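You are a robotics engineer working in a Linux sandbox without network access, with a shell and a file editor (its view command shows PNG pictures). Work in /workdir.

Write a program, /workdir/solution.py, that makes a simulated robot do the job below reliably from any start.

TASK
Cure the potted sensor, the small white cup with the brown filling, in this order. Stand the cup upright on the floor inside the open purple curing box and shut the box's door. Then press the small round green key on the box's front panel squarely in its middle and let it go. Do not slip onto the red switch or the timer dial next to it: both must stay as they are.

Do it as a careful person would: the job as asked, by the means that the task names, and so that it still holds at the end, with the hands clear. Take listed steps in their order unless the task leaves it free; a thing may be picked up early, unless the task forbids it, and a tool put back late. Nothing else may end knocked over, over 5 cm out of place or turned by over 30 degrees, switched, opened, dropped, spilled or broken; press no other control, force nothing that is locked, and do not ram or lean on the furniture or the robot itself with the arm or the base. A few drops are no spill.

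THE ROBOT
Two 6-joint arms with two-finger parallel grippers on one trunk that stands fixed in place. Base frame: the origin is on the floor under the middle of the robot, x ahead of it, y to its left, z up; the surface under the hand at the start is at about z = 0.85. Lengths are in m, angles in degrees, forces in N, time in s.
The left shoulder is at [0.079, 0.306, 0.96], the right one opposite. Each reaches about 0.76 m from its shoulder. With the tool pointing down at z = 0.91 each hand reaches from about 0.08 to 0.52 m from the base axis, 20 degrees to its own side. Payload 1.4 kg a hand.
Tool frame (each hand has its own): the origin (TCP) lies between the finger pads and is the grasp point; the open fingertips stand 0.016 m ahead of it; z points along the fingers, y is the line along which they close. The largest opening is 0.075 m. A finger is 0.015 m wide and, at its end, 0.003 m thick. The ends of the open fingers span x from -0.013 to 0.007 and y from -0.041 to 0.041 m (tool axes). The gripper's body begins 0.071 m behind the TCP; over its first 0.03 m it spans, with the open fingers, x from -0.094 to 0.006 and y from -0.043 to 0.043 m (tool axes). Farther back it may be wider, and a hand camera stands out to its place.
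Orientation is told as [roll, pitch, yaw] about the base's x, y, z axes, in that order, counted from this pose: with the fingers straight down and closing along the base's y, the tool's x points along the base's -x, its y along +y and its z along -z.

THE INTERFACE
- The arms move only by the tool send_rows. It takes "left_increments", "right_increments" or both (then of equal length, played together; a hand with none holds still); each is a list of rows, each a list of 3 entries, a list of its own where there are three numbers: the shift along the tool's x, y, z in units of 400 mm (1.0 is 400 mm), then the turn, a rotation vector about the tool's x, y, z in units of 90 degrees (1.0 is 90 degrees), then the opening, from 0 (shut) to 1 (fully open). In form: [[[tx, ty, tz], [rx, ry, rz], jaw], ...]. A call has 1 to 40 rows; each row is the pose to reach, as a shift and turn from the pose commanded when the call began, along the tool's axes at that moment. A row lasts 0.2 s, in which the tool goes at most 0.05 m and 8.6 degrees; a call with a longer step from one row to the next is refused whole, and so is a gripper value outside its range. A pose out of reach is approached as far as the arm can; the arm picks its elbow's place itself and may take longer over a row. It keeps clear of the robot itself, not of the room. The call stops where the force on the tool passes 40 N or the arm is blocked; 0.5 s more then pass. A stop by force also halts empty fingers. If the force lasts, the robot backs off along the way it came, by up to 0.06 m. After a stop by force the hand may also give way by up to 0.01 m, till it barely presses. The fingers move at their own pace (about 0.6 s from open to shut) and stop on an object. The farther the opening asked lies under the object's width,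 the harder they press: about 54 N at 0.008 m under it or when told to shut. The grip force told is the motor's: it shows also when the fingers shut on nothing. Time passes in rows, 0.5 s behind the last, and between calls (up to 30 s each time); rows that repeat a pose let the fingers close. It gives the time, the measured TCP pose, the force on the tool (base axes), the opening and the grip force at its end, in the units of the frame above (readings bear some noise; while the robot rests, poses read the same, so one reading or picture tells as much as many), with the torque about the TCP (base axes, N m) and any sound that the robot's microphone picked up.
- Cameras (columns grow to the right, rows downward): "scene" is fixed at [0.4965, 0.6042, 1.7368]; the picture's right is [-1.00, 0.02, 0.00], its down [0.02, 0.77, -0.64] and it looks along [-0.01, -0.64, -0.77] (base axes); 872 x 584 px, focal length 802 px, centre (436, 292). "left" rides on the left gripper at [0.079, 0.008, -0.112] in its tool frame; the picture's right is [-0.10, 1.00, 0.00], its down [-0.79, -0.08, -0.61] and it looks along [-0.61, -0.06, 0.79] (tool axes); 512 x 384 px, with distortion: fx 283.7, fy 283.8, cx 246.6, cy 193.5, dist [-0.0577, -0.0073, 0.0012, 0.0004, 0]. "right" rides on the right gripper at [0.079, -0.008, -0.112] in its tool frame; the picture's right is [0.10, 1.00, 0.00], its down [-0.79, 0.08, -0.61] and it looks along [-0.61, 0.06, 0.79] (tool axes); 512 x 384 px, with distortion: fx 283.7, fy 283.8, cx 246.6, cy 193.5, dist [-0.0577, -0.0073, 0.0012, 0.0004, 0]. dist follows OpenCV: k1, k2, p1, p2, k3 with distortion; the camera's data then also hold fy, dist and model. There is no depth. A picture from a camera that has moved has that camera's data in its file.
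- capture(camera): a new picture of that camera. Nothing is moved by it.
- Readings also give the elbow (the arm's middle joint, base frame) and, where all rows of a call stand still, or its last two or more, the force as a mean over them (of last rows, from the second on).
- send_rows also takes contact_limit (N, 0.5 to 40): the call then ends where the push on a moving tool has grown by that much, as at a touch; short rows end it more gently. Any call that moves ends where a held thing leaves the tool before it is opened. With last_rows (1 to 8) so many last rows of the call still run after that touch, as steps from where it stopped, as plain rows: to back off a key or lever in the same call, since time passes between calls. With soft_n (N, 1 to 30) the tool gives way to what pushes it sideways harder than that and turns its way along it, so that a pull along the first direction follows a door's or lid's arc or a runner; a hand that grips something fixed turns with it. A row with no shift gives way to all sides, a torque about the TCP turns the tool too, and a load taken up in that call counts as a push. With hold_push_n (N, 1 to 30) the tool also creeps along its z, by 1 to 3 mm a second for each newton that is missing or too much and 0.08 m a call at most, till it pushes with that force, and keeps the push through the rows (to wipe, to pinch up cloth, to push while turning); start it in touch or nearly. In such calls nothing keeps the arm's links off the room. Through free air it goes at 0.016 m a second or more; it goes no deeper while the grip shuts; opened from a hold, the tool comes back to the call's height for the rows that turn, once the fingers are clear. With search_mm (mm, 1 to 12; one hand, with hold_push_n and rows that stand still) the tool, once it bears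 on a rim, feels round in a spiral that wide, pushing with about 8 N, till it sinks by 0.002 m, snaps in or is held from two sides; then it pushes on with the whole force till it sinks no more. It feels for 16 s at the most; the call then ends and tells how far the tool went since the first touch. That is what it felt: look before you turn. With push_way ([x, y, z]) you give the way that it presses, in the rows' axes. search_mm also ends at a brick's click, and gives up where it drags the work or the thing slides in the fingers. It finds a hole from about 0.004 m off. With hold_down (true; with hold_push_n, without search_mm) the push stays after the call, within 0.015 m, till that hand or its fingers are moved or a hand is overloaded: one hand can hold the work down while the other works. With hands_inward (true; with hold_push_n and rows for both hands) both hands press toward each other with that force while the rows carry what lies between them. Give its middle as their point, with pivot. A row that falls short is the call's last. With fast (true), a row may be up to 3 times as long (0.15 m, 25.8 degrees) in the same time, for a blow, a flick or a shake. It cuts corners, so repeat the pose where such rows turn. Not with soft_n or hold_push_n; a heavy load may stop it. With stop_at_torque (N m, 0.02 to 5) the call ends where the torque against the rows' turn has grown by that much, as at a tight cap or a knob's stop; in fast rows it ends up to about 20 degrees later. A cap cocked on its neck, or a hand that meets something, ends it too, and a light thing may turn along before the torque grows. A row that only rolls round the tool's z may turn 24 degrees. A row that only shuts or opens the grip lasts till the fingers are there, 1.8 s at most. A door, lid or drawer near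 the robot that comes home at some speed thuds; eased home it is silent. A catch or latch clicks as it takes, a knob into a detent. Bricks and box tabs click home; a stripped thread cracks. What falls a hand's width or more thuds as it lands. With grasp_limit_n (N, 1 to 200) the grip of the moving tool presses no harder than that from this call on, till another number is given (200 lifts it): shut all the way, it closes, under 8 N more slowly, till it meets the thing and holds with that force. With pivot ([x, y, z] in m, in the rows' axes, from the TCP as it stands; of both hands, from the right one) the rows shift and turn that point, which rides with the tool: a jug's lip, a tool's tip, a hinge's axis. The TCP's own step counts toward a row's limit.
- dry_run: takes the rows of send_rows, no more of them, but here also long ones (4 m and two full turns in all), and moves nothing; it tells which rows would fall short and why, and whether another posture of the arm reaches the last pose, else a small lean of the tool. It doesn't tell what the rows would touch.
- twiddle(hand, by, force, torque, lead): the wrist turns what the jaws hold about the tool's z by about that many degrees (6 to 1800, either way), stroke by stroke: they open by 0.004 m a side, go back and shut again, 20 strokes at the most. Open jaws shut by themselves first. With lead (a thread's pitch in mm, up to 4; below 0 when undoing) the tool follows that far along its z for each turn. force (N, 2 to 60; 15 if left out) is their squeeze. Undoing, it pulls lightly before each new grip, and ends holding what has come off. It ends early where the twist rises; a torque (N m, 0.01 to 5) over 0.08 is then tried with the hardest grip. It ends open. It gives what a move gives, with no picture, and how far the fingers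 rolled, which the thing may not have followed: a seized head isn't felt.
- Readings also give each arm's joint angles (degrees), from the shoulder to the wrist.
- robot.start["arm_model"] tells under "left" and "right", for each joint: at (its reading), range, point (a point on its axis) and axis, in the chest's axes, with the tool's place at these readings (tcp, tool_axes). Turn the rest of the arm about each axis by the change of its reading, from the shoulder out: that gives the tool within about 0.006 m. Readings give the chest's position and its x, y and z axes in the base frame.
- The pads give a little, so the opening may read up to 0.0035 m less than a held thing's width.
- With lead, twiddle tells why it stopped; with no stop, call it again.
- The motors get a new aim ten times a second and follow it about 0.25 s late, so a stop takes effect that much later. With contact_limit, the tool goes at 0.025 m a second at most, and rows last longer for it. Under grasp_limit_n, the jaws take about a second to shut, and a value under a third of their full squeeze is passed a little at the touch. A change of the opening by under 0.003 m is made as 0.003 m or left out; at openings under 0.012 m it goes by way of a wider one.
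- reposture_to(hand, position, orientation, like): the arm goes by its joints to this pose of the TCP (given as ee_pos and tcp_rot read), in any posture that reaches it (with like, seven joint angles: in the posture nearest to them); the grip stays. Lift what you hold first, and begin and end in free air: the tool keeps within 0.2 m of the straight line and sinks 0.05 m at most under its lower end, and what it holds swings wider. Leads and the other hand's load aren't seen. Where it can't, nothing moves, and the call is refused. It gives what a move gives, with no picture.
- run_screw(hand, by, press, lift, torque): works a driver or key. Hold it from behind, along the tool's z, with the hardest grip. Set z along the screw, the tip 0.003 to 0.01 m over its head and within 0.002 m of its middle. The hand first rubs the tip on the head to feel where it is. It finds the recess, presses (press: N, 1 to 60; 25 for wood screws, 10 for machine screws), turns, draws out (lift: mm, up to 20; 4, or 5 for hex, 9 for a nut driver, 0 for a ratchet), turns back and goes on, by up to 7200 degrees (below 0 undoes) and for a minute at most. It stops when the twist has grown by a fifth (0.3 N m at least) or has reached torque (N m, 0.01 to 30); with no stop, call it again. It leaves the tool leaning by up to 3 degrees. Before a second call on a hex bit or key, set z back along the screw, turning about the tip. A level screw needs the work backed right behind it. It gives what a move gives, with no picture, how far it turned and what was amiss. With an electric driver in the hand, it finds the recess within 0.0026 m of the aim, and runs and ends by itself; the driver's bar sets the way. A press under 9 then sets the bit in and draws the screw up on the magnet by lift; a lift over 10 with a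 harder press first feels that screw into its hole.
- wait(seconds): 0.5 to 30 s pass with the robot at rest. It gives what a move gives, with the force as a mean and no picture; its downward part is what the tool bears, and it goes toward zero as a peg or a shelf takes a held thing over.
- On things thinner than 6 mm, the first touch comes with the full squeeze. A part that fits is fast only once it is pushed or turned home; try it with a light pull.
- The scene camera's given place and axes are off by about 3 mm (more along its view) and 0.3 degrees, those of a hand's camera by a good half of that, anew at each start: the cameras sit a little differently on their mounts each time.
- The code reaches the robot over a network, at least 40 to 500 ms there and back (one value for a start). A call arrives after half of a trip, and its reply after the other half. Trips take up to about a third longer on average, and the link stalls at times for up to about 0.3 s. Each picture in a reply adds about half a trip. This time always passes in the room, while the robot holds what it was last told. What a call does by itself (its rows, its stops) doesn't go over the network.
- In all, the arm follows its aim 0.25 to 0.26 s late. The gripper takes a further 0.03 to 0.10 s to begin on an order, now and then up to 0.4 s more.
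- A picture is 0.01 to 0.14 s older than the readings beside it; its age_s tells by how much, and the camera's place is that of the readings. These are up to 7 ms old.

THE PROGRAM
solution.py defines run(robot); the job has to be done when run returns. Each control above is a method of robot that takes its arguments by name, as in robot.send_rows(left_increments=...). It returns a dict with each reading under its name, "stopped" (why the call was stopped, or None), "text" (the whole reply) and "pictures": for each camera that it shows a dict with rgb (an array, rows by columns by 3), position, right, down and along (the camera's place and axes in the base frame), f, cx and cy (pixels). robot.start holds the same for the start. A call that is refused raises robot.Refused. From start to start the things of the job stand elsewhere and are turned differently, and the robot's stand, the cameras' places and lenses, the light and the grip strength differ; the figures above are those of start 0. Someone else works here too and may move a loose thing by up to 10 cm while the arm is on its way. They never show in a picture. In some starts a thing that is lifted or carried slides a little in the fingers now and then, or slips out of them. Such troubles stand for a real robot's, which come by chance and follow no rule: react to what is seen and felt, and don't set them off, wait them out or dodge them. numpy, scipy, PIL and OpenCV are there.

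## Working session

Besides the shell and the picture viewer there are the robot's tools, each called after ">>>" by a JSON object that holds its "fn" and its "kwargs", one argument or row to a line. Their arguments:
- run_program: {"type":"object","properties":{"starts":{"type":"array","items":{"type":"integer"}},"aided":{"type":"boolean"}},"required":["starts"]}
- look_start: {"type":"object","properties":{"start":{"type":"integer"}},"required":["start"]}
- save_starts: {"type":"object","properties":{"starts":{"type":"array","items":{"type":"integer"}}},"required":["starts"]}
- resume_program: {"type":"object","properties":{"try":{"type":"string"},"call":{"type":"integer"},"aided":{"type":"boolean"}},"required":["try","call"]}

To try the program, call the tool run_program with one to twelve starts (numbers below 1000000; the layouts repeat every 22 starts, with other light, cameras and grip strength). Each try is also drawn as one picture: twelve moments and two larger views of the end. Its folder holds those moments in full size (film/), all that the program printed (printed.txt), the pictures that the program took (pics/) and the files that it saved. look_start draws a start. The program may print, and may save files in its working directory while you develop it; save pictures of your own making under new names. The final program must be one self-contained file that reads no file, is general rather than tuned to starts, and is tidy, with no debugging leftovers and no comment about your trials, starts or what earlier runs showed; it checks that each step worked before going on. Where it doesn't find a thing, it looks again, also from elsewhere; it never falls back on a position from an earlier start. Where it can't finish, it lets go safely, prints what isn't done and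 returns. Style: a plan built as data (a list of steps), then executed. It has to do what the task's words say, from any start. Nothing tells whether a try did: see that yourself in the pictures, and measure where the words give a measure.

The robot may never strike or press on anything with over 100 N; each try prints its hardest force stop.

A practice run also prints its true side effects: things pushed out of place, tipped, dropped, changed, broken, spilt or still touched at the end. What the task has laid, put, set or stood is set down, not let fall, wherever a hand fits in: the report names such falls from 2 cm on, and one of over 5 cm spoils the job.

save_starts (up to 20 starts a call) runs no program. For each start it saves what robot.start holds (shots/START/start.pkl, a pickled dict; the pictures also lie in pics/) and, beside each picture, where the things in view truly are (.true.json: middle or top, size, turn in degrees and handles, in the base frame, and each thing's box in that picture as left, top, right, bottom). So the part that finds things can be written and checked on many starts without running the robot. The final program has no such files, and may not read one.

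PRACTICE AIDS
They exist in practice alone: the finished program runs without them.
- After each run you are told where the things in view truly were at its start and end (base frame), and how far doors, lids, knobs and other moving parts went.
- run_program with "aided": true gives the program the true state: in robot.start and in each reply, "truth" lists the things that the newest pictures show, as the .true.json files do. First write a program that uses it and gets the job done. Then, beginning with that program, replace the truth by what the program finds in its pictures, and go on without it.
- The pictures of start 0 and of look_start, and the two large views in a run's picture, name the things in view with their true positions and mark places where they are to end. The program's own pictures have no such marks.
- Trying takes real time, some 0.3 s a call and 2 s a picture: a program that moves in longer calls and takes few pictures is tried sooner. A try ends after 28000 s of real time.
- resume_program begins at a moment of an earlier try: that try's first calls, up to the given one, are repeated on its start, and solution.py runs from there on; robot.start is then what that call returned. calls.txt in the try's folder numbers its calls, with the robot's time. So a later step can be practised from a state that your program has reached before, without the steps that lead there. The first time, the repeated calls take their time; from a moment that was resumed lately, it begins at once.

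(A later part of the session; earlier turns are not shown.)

```bash
cd /workdir; cat src/z_dev.py; cat ov.py acc.py rep.py t5.py
```

```text
# ---- development logging (not part of the program)
import pickle as _pk, traceback as _tb, time as _time
np.set_printoptions(precision=1, suppress=True, linewidth=200)
_N = [0]; _JOB = [None]; _LAST = [None]; _KEEP = []
def _log(*a):
    with open("log.txt", "a") as f: print(*a, file=f)
def _bx(p):
    j = _JOB[0]
    return (j.box.pose.inner(p) if j and j.box else p) * 1e3
_vi = View.__init__
def _view_init(self, picture):
    _vi(self, picture); self.rgb = picture["rgb"]; _N[0] += 1; self.n = _N[0]; self.k = 0; self.pic = picture
View.__init__ = _view_init
_fit = Outline.fit
def _dfit(self, view, spread, reaches, search=None):
    r = _fit(self, view, spread, reaches, search)
    kind = type(self).__name__[:3]
    scene = view.rgb.shape[1] > 600
    if kind == "Box":
        if scene: txt = "p %s yaw %.1f door %.1f" % (r.found.pose.p * 1e3, r.found.yaw, r.found.door)
        else:
            C = self.box.pose.times(r.found.pose.inverse())
            txt = "shift %s rot %s door %.1f doubt %s" % ((C.outer(self.pivot) - self.pivot) @ self.box.pose.R * 1e3, spin_of(C.R) @ self.box.pose.R, r.found.door, r.doubt * [1e3, 1e3, 1e3, 1, 1, 1, 1])
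    elif kind == "Cup": txt = "at %s moved %s lean %.1f doubt %s" % (_bx(r.found.p), (r.found.p - self.cup.p) * 1e3, lean(r.found), r.doubt * [1e3, 1e3, 1e3, 1, 1])
    else: txt = "shift %s doubt %s" % (r.found * 1e3, r.doubt * 1e3)
    if not scene or r.share > 0.6: _log("  fit", view.n, "scene" if scene else "", kind, r.count, "%.2f" % r.share, txt)
    if not scene and (kind != "Cup" or r.share > 0.4 or not hasattr(view, "cupd")):
        view.cupd = 1
        if not hasattr(view, "im"): view.im = (255 * (view.rgb / 255) ** 0.7).astype(np.uint8)
        pts = self.edges(r.found, view.camera.p)[0][self.contrast(r.found, view.camera.p) != 0]
        px = view.project(pts); px = px[view.shows(px)]
        for u in px: cv2.circle(view.im, tuple(int(c) for c in np.rint(u)), 1, {"Box": (255, 255, 0), "Cup": (255, 0, 0), "Fin": (0, 255, 255)}[kind], -1)
        cv2.putText(view.im, str(view.n), (5, 20), 0, 0.7, (255, 255, 0), 2)
        cv2.imwrite("o%03d.jpg" % view.n, view.im[:, :, ::-1])
    return r
Outline.fit = _dfit
_av = Arm.view
def _dview(self):
    v = _av(self)
    j = _JOB[0]
    _KEEP.append(dict(n=v.n, side=self.side, pic=v.pic, read=tuple(self.read), opening=self.opening, flaws=self.flaws.copy(), lens=self.lens_shift.copy(),
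                      held=self.held and tuple(self.held), box=j.box and (tuple(j.box.pose), j.box.door), cup=j.cup and tuple(j.cup), truth=_LAST[0], lead=self.lead.copy()))
    return v
Arm.view = _dview
_fo = Arm.follow
def _dfollow(self, poses, touching=False):
    try: _fo(self, poses, touching)
    finally:
        t = self.tool
        _log(" ", self.side[0], "T" if touching else "-", len(poses), "to", _bx(poses[-1].p), "err", (t.p - poses[-1].p) * 1e3, "%.1f" % np.linalg.norm(spin_of(t.R @ poses[-1].R.T)), "F", self.force, "o %.1f" % (self.opening * 1e3), "bend %.0f" % self.joints[2], "CLICK" if self.clicked else "")
Arm.follow = _dfollow
_le = Arm.learn
def _dlearn(self, tool):
    _le(self, tool); _log("     flaws", self.flaws * ([1] * 6 + [1e3] * 3), "tool", _bx(tool.p))
Arm.learn = _dlearn
def _wrap(name):
    f = getattr(Job, name)
    def g(self, *a, **k):
        _JOB[0] = self; _log(name, "t=%.0f" % _R[0].clock)
        r = f(self, *a, **k)
        if name == "plan_loading": _log("   ->", r.arm.side, np.round(r[1:], 3).tolist())
        if name == "watch_cup" and a[0].held: _log("   held", a[0].held.p * 1e3, "lean %.1f" % lean(a[0].tool.times(a[0].held)))
        return r
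    setattr(Job, name, g); return f, g
_M = dict(_wrap(n) for n in "survey fetch_cup load_cup shut_door press_key clear_hands take_bearings search_cup sight_cup grasp watch_cup set_down plan_loading push_until_click measure_door let_go recover".split() if hasattr(Job, n))
PLAN = [s._replace(do=_M.get(s.do, s.do)) for s in PLAN]
_ti = Trouble.__init__
def _dti(self, *a):
    _ti(self, *a); _log("TROUBLE", *a); print("trouble:", *a)
Trouble.__init__ = _dti
_R = [None]
class _Spy:
    def __init__(s, r): s.r = r; s.start = r.start; s.Refused = r.Refused; s.clock = 0; s.calls = 0
    def __getattr__(s, name):
        f = getattr(s.r, name)
        def g(**k):
            s.calls += 1
            r = f(**k); s.clock = r.get("clock", s.clock)
            if r.get("heard"): _log("     heard", r["heard"], "call", s.calls)
            if name == "capture" and "truth" in r:
                T = {t["name"]: t for t in r["truth"]}; _LAST[0] = T
                c, d = T.get("potted sensor cup"), T.get("curing box door")
                if d: s.o = np.array(d["pivot"])
                if "curing box start key" in T: s.yaw = bearing(T["curing box start key"]["axis"])
                if c and hasattr(s, "o") and hasattr(s, "yaw"): _log("     TRUE cup", (np.array(c["centre"]) - s.o) @ turn("z", s.yaw) * 1e3 + [0, 0, 22.5], "tilt", c["tilt"], "door", d and d["now"])
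            return r
        return g
_run = run
def run(robot):
    _R[0] = _Spy(robot); t = _time.time()
    try: _run(_R[0])
    except Exception: _log(_tb.format_exc()); print(_tb.format_exc()[-400:])
    finally:
        _pk.dump(_KEEP, open("views.pkl", "wb")); _log("END clock %.0f real %.0f calls %d" % (_R[0].clock, _time.time() - t, _R[0].calls))
import sys,glob,cv2
from sheet import sheet
d=glob.glob('runs/%03d_*'%int(sys.argv[1]))[0]
fs=sorted(glob.glob(d+'/o*.jpg'))
if len(sys.argv)>2: fs=[f for f in fs if int(f[-7:-4]) in map(int,sys.argv[2:])]
ims=[cv2.imread(f)[:,:,::-1] for f in fs]
if len(ims)>6: ims=[cv2.resize(i,None,fx=.75,fy=.75,interpolation=cv2.INTER_AREA) for i in ims]
sheet(ims,4 if len(ims)>6 else min(3,len(ims)),'a')
import sys,re,glob,numpy as np
np.set_printoptions(precision=0,suppress=True)
def vec(s): return np.array(s.split(),float)
for d in sorted(sum([glob.glob('runs/%03d_*'%int(a)) for a in sys.argv[1:]],[])):
    out=[];true=None;box=''
    for l in open(d+'/log.txt'):
        m=re.search(r'TRUE cup \[(.*?)\]',l)
        if m: true=vec(m[1])
        m=re.search(r'fit (\d+)  Box (\d+) (\S+) shift \[(.*?)\] rot \[(.*?)\]',l)
        if m: box='%s/%s s%.0f r%.1f'%(m[2],m[3],np.linalg.norm(vec(m[4])),np.linalg.norm(vec(m[5])))
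        m=re.search(r'fit (\d+)  Cup (\d+) (\S+) at \[(.*?)\]',l)
        if m and float(m[3])>0.5 and true is not None: out.append('%s: %s c%s %s'%(m[1],box,m[3],vec(m[4])-true))
        if 'flaws' in l: fl=l.strip()
    print(d,'final',true,fl);print('  '+'\n  '.join(out))
import pickle,glob
from util import load,boxframe
from sheet import sheet
from vis import *
np.set_printoptions(precision=1,suppress=True,linewidth=170)
class Fake:
    def capture(self,camera): return {'pictures':{camera:self.p}}
def views(*runs):
    """yield (dir, record, arm, view, box, true cup in believed frame)"""
    for d in sorted(sum([glob.glob('runs/%03d_*'%a) if isinstance(a,int) else [a] for a in runs],[])):
        st=int(d.split('start')[1]);s,T=load(st%22);R,o=boxframe(T);true=Pose(o,R)
        f=Fake();f.start=s
        for r in pickle.load(open(d+'/views.pkl','rb')):
            if not r['box']: continue
            a=Arm(f,r['side']);a.read=Pose(*r['read']);a.joints=joint_angles(a.shoulder,a.read);a.opening=r['opening'];a.flaws=r['flaws'].copy()
            a.held=r['held'] and Pose(*r['held']);f.p=r['pic'];v=a.view();a.hide_hand(v)
            box=Box(Pose(*r['box'][0]),r['box'][1]);c=r['truth'] and r['truth'].get('potted sensor cup')
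            cup=box.pose.outer(true.inner(c['centre'])+[0,0,0.022]) if c else None
            r['tilt']=c and c['tilt']
            yield d,r,a,v,box,cup
def draw(r,v,*pairs,k=1):
    im=cv2.resize((255*(r['pic']['rgb']/255)**.6).astype(np.uint8),None,fx=k,fy=k,interpolation=cv2.INTER_CUBIC)
    for ol,th in pairs:
        pts=ol.edges(th,v.camera.p)[0][ol.contrast(th,v.camera.p)!=0];px=v.project(pts)
        for u in px[v.shows(px)]: cv2.circle(im,tuple(int(c) for c in np.rint((u+.5)*k-.5)),1,(255,255,0),-1)
    return im
from rep import *
import vis,sys
rng=np.random.default_rng(0);pos=[];neg=[]
for d,r,a,v,box,cup in views(*map(int,sys.argv[1:])):
    if cup is None or box.door<80: continue
    v.hide(cup_hull(Pose(cup,np.eye(3))),8)
    ol=BoxOutline(box,a.tool.p);f=ol.fit(v,[.008]*3+[2]*3+[1],(8,5,3,2,2),(35,[-3,0,3],[1]))
    C=box.pose.times(f.found.pose.inverse());v.camera=C.times(v.camera);v.hidden[:]=0;held=a.held;a.held=None
    a.learn(C.times(a.tool));a.hide_hand(v)
    if not v.shows(v.project(cup[None]))[0] or np.linalg.norm(cup-v.camera.p)>.35 or np.linalg.norm(cup-a.tool.p)>.16 or r['n']<6: continue
    s=cup-v.camera.p;slope=-np.degrees(np.arcsin(unit(s)[2]))
    for k in range(3):
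        c=fit_cup(v,Pose(cup+rng.normal(size=3)*([.003]*3 if held else [.008,.008,.003]),np.eye(3)),*((.008,5) if held else (.018,2)));e=c.found.p-cup
        pos.append((slope,bool(held),c.share,c.count,*(e@box.pose.R*1e3),lean(c.found)-r['tilt']))
    for k in range(3):
        c=fit_cup(v,Pose(cup+level(a.heading(cup)+rng.choice([-90,90])+rng.normal()*30)*.07,np.eye(3)),.018,2)
        if np.linalg.norm(c.found.p-cup)>.02: neg.append((slope,c.share,c.count))
pos=np.array(pos);neg=np.array(neg);np.set_printoptions(precision=2)
for name,m in (('held low',(pos[:,1]==1)&(pos[:,0]<2)),('held steep',(pos[:,1]==1)&(pos[:,0]>2)),('in box',(pos[:,1]==0)&(pos[:,0]<2)),('graze',(pos[:,1]==0)&(pos[:,0]>2)&(pos[:,0]<10)),('mid',(pos[:,1]==0)&(pos[:,0]>10)&(pos[:,0]<25)),('high',pos[:,0]>25)):
    if m.any(): p=pos[m];print(name,len(p),'share',np.percentile(p[:,2],[0,10,50]),'n',p[:,3].min(),'mean',p[:,4:].mean(0),'sd',p[:,4:].std(0),'max',abs(p[:,4:]).max(0))
for lo,hi in((-20,8),(8,13),(13,90)):
    n=neg[(neg[:,0]>lo)&(neg[:,0]<=hi)&(neg[:,2]>20)];print('neg',lo,hi,len(n),np.percentile(n[:,1],[50,90,100]),n[:,2].max())
```

View /workdir/start0/pics/000_scene.png

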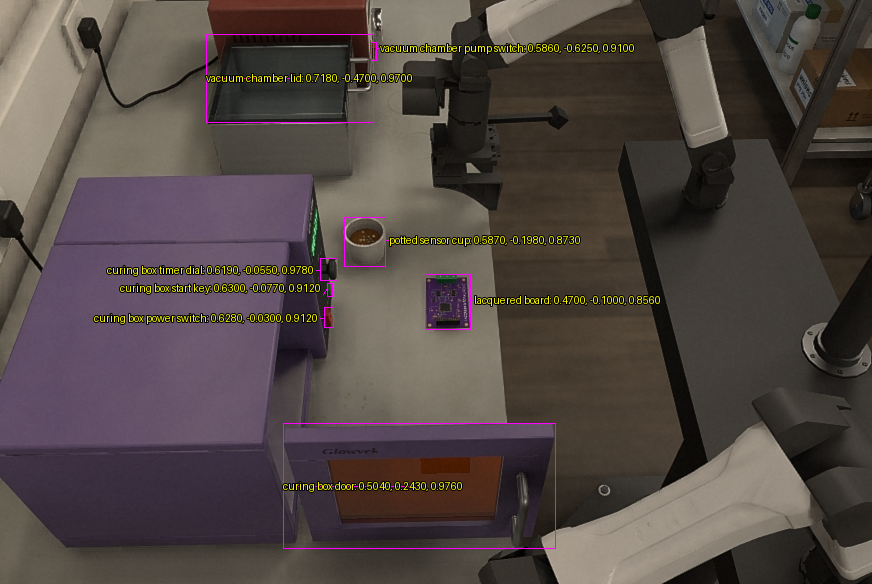

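```bash
cd /workdir; ls runs; cat runs/008_*17*/log.txt | cut -c1-190 | head -170
```

```text
003_start6
004_start13
005_start13
006_start12
006_start19
007_start13
008_start0
008_start17
008_start21
008_start5
008_start8
008_start9
survey t=0
  r - 4 to [ 293.5 -566.5  985.9] err [-0.6  1.5  0.2] 0.3 F [-5.9  6.  -2.9] o 0.0 bend 59 
  l - 4 to [398.  299.3 985.6] err [-1.7  0.7  0.7] 0.1 F [-6.  -0.3 -2.2] o 0.0 bend 60 
     TRUE cup [-192.  -603.    45.5] tilt 0 door 90.0
  fit 1 scene Box 519 0.67 p [630.3 150.  850.4] yaw -0.1 door 89.5
  fit 1 scene Box 519 0.67 p [630.3 150.  850.4] yaw -0.1 door 89.5
  fit 1 scene Box 519 0.67 p [630.3 150.  850.3] yaw -0.1 door 89.5
  fit 1 scene Box 512 0.66 p [630.4 150.  850.2] yaw -0.1 door 89.5
  r - 9 to [-413.8 -606.2  200. ] err [-1.2  0.6  1.1] 0.4 F [ 0.4 -4.2  3.5] o 0.0 bend 96 
  l - 9 to [-415.4  305.   200. ] err [-0.2 -0.5  0.6] 0.5 F [ 1.6 -2.  -0.3] o 0.0 bend 96 
     TRUE cup [-192.  -603.    45.5] tilt 0 door 90.0
  fit 2 scene Box 568 0.73 p [630.5 150.3 850.3] yaw -0.2 door 89.4
  fit 2 scene Box 568 0.73 p [630.5 150.3 850.3] yaw -0.2 door 89.4
  fit 2 scene Box 565 0.73 p [630.6 150.2 850.1] yaw -0.2 door 89.4
plan_loading t=22
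   -> right [0.068, -0.16, 14.434, 28.0]
fetch_cup t=22
search_cup t=22
     TRUE cup [-192.  -603.    45.5] tilt 0 door 90.0
  fit 3 scene Cup 87 0.82 at [-190.7 -605.1   44.1] moved [-1.9  1.5 -0.9] lean 0.0 doubt [1.1 5.3 5.3 0.3 0.3]
take_bearings t=27
  r - 16 to [-150. -220.  130.] err [-1.   1.8 -1.2] 0.3 F [-6.5 -4.1 -1.8] o 75.0 bend 86 
     TRUE cup [-192.  -603.    45.5] tilt 0 door 90.0
  fit 4  Box 195 0.77 shift [-4.1  2.1 -5.2] rot [ 0.3  0.8 -1.5] door 91.3 doubt [0.5 0.4 0.5 0.1 0.2 0.1 0.2]
     flaws [ 0.2 -0.2  0.3 -0.1 -0.8  1.7 -2.9  2.2 -1.2] tool [-155.1 -216.1  123.6]
     TRUE cup [-192.  -603.    45.5] tilt 0 door 90.0
  fit 5  Box 194 0.76 shift [ 0.1 -0.  -0.1] rot [ 0.  -0.1  0. ] door 91.1 doubt [0.5 0.4 0.5 0.1 0.2 0.1 0.2]
     flaws [ 0.2 -0.2  0.4 -0.2 -0.8  1.6 -3.   2.1 -1.3] tool [-155.  -216.1  123.5]
sight_cup t=31
  r - 13 to [-260.4 -576.2  140. ] err [-0.1 -0.3 -0.4] 0.5 F [-2.4  2.9 -1.3] o 75.0 bend 94 
     TRUE cup [-192.  -603.    45.5] tilt 0 door 90.0
  fit 6  Box 177 0.89 shift [ 4.6 -0.8 -0.3] rot [ 1.6 -0.3  0.9] door 89.4 doubt [1.  1.2 1.7 0.2 0.2 0.2 0.7]
     flaws [-0.  -0.6  0.2 -0.   1.1  1.5 -0.5 -2.6 -0.6] tool [-256.  -577.3  139.4]
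  fit 6  Cup 101 0.95 at [-195.  -603.6   48.5] moved [-3.8  1.5  3.5] lean 0.9 doubt [1.1 0.5 1.  0.7 0.7]
grasp t=34
  r - 3 to [-234.3 -587.7   83.9] err [-0.6 -1.5 -0.1] 0.4 F [ 4.4 -2.4  2. ] o 75.0 bend 117 
     TRUE cup [-192.  -603.    45.5] tilt 0 door 90.0
  fit 7  Box 124 0.99 shift [-1.3 -0.2 -0.7] rot [ 0.4  0.3 -0.5] door 89.4 doubt [2.6 1.4 2.  0.3 0.2 0.2 0.7]
     flaws [-0.1 -0.6  0.2  0.3  1.   1.9 -0.4 -2.8 -0.2] tool [-236.2 -589.4   83.2]
  fit 7  Cup 96 0.91 at [-195.4 -602.9   45.5] moved [-0.4  0.8 -3. ] lean 0.2 doubt [1.  0.4 0.5 0.5 0.5]
  r - 6 to [-195.4 -602.9   38.5] err [ 0.7  0.2 -0.5] 0.3 F [-5.1  2.1  0.5] o 75.0 bend 115 
  r - 3 to [-192.9 -602.9   65.2] err [-1.8  1.3 -4.6] 1.0 F [-0.3 -1.1 -3.5] o 57.0 bend 111 
  r - 1 to [-192.9 -602.9   65.2] err [-0.9 -0.5 -1.3] 0.3 F [ 0.6  0.1 -3.6] o 57.0 bend 111 
watch_cup t=45
     TRUE cup [-193.  -602.    69.5] tilt 1 door 90.0
  fit 8  Box 106 1.00 shift [-0.3  1.1 -0.4] rot [ 0.1  0.  -0. ] door 89.4 doubt [2.5 1.7 2.1 0.3 0.3 0.2 0.7]
     flaws [-0.1 -0.6  0.2  0.4  1.   2.  -0.5 -2.2 -0.3] tool [-194.1 -602.4   63.5]
  fit 8  Cup 47 0.75 at [-195.8 -601.9   68.1] moved [ 0.3  0.6 -1.9] lean 1.2 doubt [0.6 0.4 0.2 0.6 0.5]
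   held [-2.  -0.2 -4.6] lean 1.2
  r - 11 to [ -85.9 -421.1   67.2] err [ 1.1  1.  -1.8] 0.5 F [-8.8 -2.1 -1.2] o 57.0 bend 85 
  r - 14 to [ -85.6 -159.5   66.7] err [-1.7 -0.2  2.3] 0.3 F [ 0.8 -0.7 -0.4] o 57.0 bend 62 
watch_cup t=52
     TRUE cup [ -82.  -162.    76.5] tilt 1 door 90.0
  fit 9  Box 126 0.77 shift [5.3 0.  1.7] rot [-1.3 -0.8 -0.2] door 89.5 doubt [1.1 1.  0.5 0.2 0.4 0.4 0.6]
     flaws [ 0.  -0.7 -0.   0.3 -0.3  1.1  2.4  0.5  0.2] tool [ -82.  -159.6   70.7]
  fit 9  Cup 53 0.87 at [ -84.3 -160.6   75.7] moved [-0.6 -0.3  0.3] lean 1.1 doubt [0.6 0.5 0.3 0.7 0.5]
   held [-1.7 -0.3 -5.2] lean 1.1
set_down t=52
  r T 9 to [ -85.2 -159.    37.4] err [ 1.4 -1.7  0.9] 0.7 F [-4.5 -1.8  1.8] o 57.0 bend 68 
  r - 5 to [-131.2 -175.6   88.5] err [0.7 0.4 1.2] 0.7 F [5.5 3.5 0.3] o 75.0 bend 78 
     TRUE cup [ -84.  -161.    45.5] tilt 0 door 90.0
  fit 10  Box 109 0.69 shift [-1.   2.3 -1.6] rot [-0.  -0.6 -0.5] door 89.4 doubt [0.9 0.9 0.8 0.1 0.3 0.4 0.6]
     flaws [ 0.3 -0.9  0.1 -0.4 -1.1  1.4  0.3  1.6 -0.9] tool [-131.5 -172.9   88.2]
  fit 10  Cup 102 0.96 at [ -89.8 -160.3   45.2] moved [-1.8 -0.3  0.2] lean 0.7 doubt [0.9 0.4 0.4 0.5 0.5]
load_cup t=59
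plan_loading t=59
   -> right [0.068, -0.16, 14.434, 28.0]
grasp t=59
  r - 3 to [-139.  -173.1   70. ] err [1.8 1.2 2.3] 0.6 F [4.9 4.1 0.1] o 75.0 bend 96 
  r - 1 to [-139.  -173.1   70. ] err [-0.6 -1.  -2. ] 0.5 F [ 2.1  1.7 -1.4] o 75.0 bend 96 
     TRUE cup [ -84.  -161.    45.5] tilt 0 door 90.0
  fit 11  Box 113 0.62 shift [ 1.7  2.2 -0.4] rot [-0.2 -0.1 -0.1] door 89.3 doubt [1.4 1.2 0.6 0.1 0.2 0.5 0.7]
     flaws [ 0.4 -1.   0.  -0.5 -1.4  1.4  1.5  3.6 -1.1] tool [-137.9 -171.9   67.6]
  fit 11  Cup 53 0.59 at [ -94.5 -160.7   49.7] moved [-4.8 -0.4  4.5] lean 1.1 doubt [1.  0.4 0.3 0.6 0.6]
  r - 5 to [ -94.5 -160.7   42.7] err [-0.9  0.7  1.1] 0.3 F [-5.2 -3.6  0.8] o 75.0 bend 87 
  r - 4 to [ -89.7 -158.7   88.8] err [-3.8 -2.8 -7.2] 1.6 F [ 1.4  1.3 -4.7] o 56.3 bend 86 
  r - 1 to [ -89.7 -158.7   88.8] err [-1.  -0.  -1.6] 0.5 F [ 3.3  0.7 -1.4] o 56.3 bend 85 
watch_cup t=70
     TRUE cup [ -80.  -163.    86.5] tilt 3 door 90.0
  fit 12  Box 103 0.67 shift [ 2.6 -1.6  0.7] rot [-0.5  0.1 -0.3] door 89.4 doubt [1.  0.7 0.5 0.1 0.2 0.4 0.7]
     flaws [ 0.2 -1.  -0.1  0.  -1.7  1.2  3.5  4.6 -0.3] tool [ -88.1 -160.4   87.9]
  fit 12  Cup 32 0.76 at [ -86.3 -161.7   86.3] moved [ 3.6  0.5 -5.6] lean 4.0 doubt [1.  0.6 0.4 1.1 1.1]
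   held [ 0.7 -1.7  2. ] lean 4.0
  r - 4 to [ -25.4 -159.5   94.3] err [-1.4 -0.5 -3.4] 0.9 F [-8.1 -3.6 -1. ] o 56.3 bend 68 
  r - 1 to [ -25.4 -159.5   94.3] err [-1.  -0.5 -3. ] 0.5 F [5.6 3.3 0.3] o 56.3 bend 68 
  r - 1 to [ -25.4 -159.5   94.3] err [-0.6 -0.3 -0.6] 0.2 F [ 2.9  1.9 -2.2] o 56.3 bend 68 
watch_cup t=74
     TRUE cup [ -19.  -160.    92.5] tilt 3 door 90.0
  fit 13  Box 94 0.56 shift [-1.3  3.5  1.9] rot [-0.2  0.5  1.4] door 89.3 doubt [0.9 0.9 0.6 0.2 0.3 0.5 0.7]
     flaws [ 0.4 -0.8 -0.3  0.8 -0.6  0.7  5.   4.8  0.8] tool [ -27.3 -156.3   95.6]
  fit 13  Cup 29 0.78 at [ -25.3 -157.2   93.7] moved [ 0.1  0.3 -0.3] lean 3.5 doubt [1.8 0.8 0.7 1.1 1.8]
   held [ 0.9 -1.4  2.4] lean 3.5
  r - 8 to [  62.8 -159.4   94.5] err [-1.3  0.  -1.5] 0.4 F [-15.3  -6.8  -2.7] o 56.3 bend 29 
watch_cup t=76
     TRUE cup [  71.  -164.    92.5] tilt 4 door 90.0
  fit 14  Box 13 0.93 shift [0.2 0.1 0.6] rot [ 0.1 -0.  -0.1] door 89.4 doubt [1.8 2.8 1.5 0.7 0.6 0.7 0.7]
  fit 14  Cup 30 0.79 at [  65.  -159.8   90.6] moved [ 1.5  0.5 -0.6] lean 3.2 doubt [1.8 0.7 0.7 1.1 1.8]
   held [ 0.6 -1.3  4. ] lean 3.2
set_down t=76
  r T 4 to [  61.7 -159.7   80.9] err [ 2.  -0.9  2.6] 0.6 F [8.7 5.2 0.3] o 56.3 bend 32 
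  r - 3 to [  38.1 -167.8   89.4] err [3.3 1.6 7.1] 1.4 F [14.3  7.3  0.3] o 74.8 bend 47 
  r - 9 to [ -61.9 -167.8   89.4] err [-0.4 -1.3  0.7] 0.4 F [5.5 2.9 0.4] o 75.0 bend 81 
     TRUE cup [  74.  -164.    80.5] tilt 0 door 90.0
  fit 15  Box 137 0.71 shift [-1.3 -5.9  1.4] rot [ 0.4 -0.2 -0.1] door 89.5 doubt [0.4 0.4 0.6 0.1 0.3 0.2 0.7]
     flaws [ 0.  -0.6 -0.1  0.5 -0.3  0.7  2.5  0.9  0.5] tool [ -63.6 -175.    91.5]
  fit 15  Cup 47 0.94 at [  82.  -163.5   81.8] moved [14.  -3.5  1.8] lean 0.2 doubt [2.9 0.7 0.7 0.9 1.8]
shut_door t=84
  r - 19 to [-413.2 -606.9  200. ] err [ 1.9 -1.4  3.6] 0.5 F [-0.3  2.2 -4.8] o 75.0 bend 95 
  l - 18 to [-231.8   64.7  226.9] err [-0.1  0.6 -1.4] 0.6 F [-2.   1.8  0.8] o 0.0 bend 122 
     TRUE cup [  74.  -164.    80.5] tilt 0 door 90.0
  fit 16  Box 199 0.94 shift [ 7.8 -0.7 -8.8] rot [1.4 0.1 1.5] door 89.9 doubt [0.6 2.1 1.3 0.5 0.1 0.2 0.4]
     flaws [-0.3 -0.5  0.4  0.3  2.1  1.6  3.4 -4.3 -1.2] tool [-224.1   64.6  216.7]
  l - 1 to [-212.7   41.9  222.7] err [ 0.7  1.3 -1. ] 0.3 F [-3.4  1.1 -2.3] o 0.0 bend 120 
     heard click call 58
  l T 32 to [ -25.2 -199.3  222.7] err [ 0.9  0.6 -1. ] 0.2 F [-7.4  5.  -2.9] o 0.0 bend 64 CLICK
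  l - 5 to [ -86.3 -183.4  227.1] err [ 1.2 -2.3 -3.7] 0.2 F [ 6.4 -3.8  1. ] o 0.0 bend 82 CLICK
  l - 20 to [-415.9  304.2  200. ] err [ 0.8  1.1 -1.6] 0.6 F [-0.8 -1.4 -4. ] o 0.0 bend 95 CLICK
measure_door t=109
     TRUE cup [  74.  -164.    80.5] tilt 0 door 0.0
  fit 17 scene Box 466 0.72 p [627.1 151.6 854. ] yaw -0.1 door -0.8
press_key t=109
  r - 22 to [-111.8 -324.5   94.2] err [-0.5 -2.7  1.6] 0.4 F [-4.5 -1.   1.9] o 0.0 bend 124 
  fit 18  Fin 26 0.31 shift [ 0.4 -0.6 -0.3] doubt [0.9 0.2 1.6]
  fit 19  Box 305 0.74 shift [-3.3 -2.6 -1.2] rot [-0.  -0.2  0.9] door 1.5 doubt [0.4 0.2 0.7 0.1 0.2 0.1 0.2]
     flaws [-0.  -0.6  0.3 -0.3  0.7  0.4 -0.4 -3.3 -0.5] tool [-115.6 -329.8   94.7]
  r - 3 to [ -61.8 -324.5   64.2] err [-0.2  1.2  1.6] 0.6 F [-5.3 -2.9  2.4] o 0.0 bend 111 
  fit 20  Box 268 0.86 shift [-0.5  0.5  2.5] rot [-0.1  0.3  0. ] door 1.6 doubt [0.7 0.3 0.7 0.1 0.2 0.1 0.2]
     flaws [ 0.  -0.2  0.3  0.5  0.7  0.5 -0.8 -3.   1.3] tool [ -62.6 -322.7   68.4]
  r - 3 to [ -41.8 -325.7   64.8] err [-0.  -0.   1.1] 0.3 F [-3.3  0.2 -0.4] o 0.0 bend 106 
  r - 1 to [ -41.8 -325.7   64.8] err [-0.2  0.2 -0.8] 0.2 F [-0.9  0.6  2.6] o 0.0 bend 106 
  fit 21  Box 240 0.89 shift [ 0.9 -0.3  0.1] rot [ 0.1  0.2 -0. ] door 1.6 doubt [0.6 0.2 0.6 0.1 0.2 0.1 0.2]
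     flaws [-0.  -0.2  0.2  0.8  0.7  0.7 -0.1 -3.   1.7] tool [ -41.1 -325.8   64.1]
  r - 2 to [ -30.8 -325.7   64.8] err [ 0.1 -0.   0.3] 0.1 F [-4.  -0.7  2.2] o 0.0 bend 103 
  fit 22  Box 237 0.91 shift [ 0.4  0.3 -0. ] rot [-0. -0. -0.] door 1.5 doubt [0.6 0.2 0.6 0.1 0.2 0.1 0.3]
     flaws [-0.  -0.2  0.2  0.8  0.7  0.7  0.2 -2.7  1.6] tool [ -30.3 -325.4   65. ]
push_until_click t=126
  r T 1 to [ -22.8 -325.7   64.8] err [-0.8 -0.1 -0.7] 0.2 F [-4.8 -1.2  1.7] o 0.0 bend 102 
  r T 1 to [ -20.8 -325.7   64.8] err [-1.7  0.  -0.6] 0.2 F [-4.9 -1.4  2.3] o 0.0 bend 101 
     heard click call 75
  r T 1 to [ -18.8 -325.7   64.8] err [-2.   0.  -0.8] 0.2 F [-6.3 -1.2  1.9] o 0.0 bend 101 CLICK
  r - 3 to [ -61.8 -325.7   64.8] err [ 0.   0.  -0.9] 0.3 F [ 4.9  1.3 -2.5] o 0.0 bend 111 CLICK
  fit 23  Box 258 0.89 shift [-0.4 -3.1 -1.1] rot [-0.1  0.1 -0.1] door 1.8 doubt [0.6 0.3 0.6 0.1 0.2 0.1 0.2]
     flaws [-0.2 -0.2  0.3  0.7  0.8  0.6 -0.2 -4.2  1.4] tool [ -62.2 -328.8   62.7]
clear_hands t=130
  r - 22 to [-413.2 -606.9  200. ] err [ 1.2 -0.3 -4.6] 0.4 F [-0.3  3.  -5.2] o 0.0 bend 97 CLICK
END clock 135 real 191 calls 78
```

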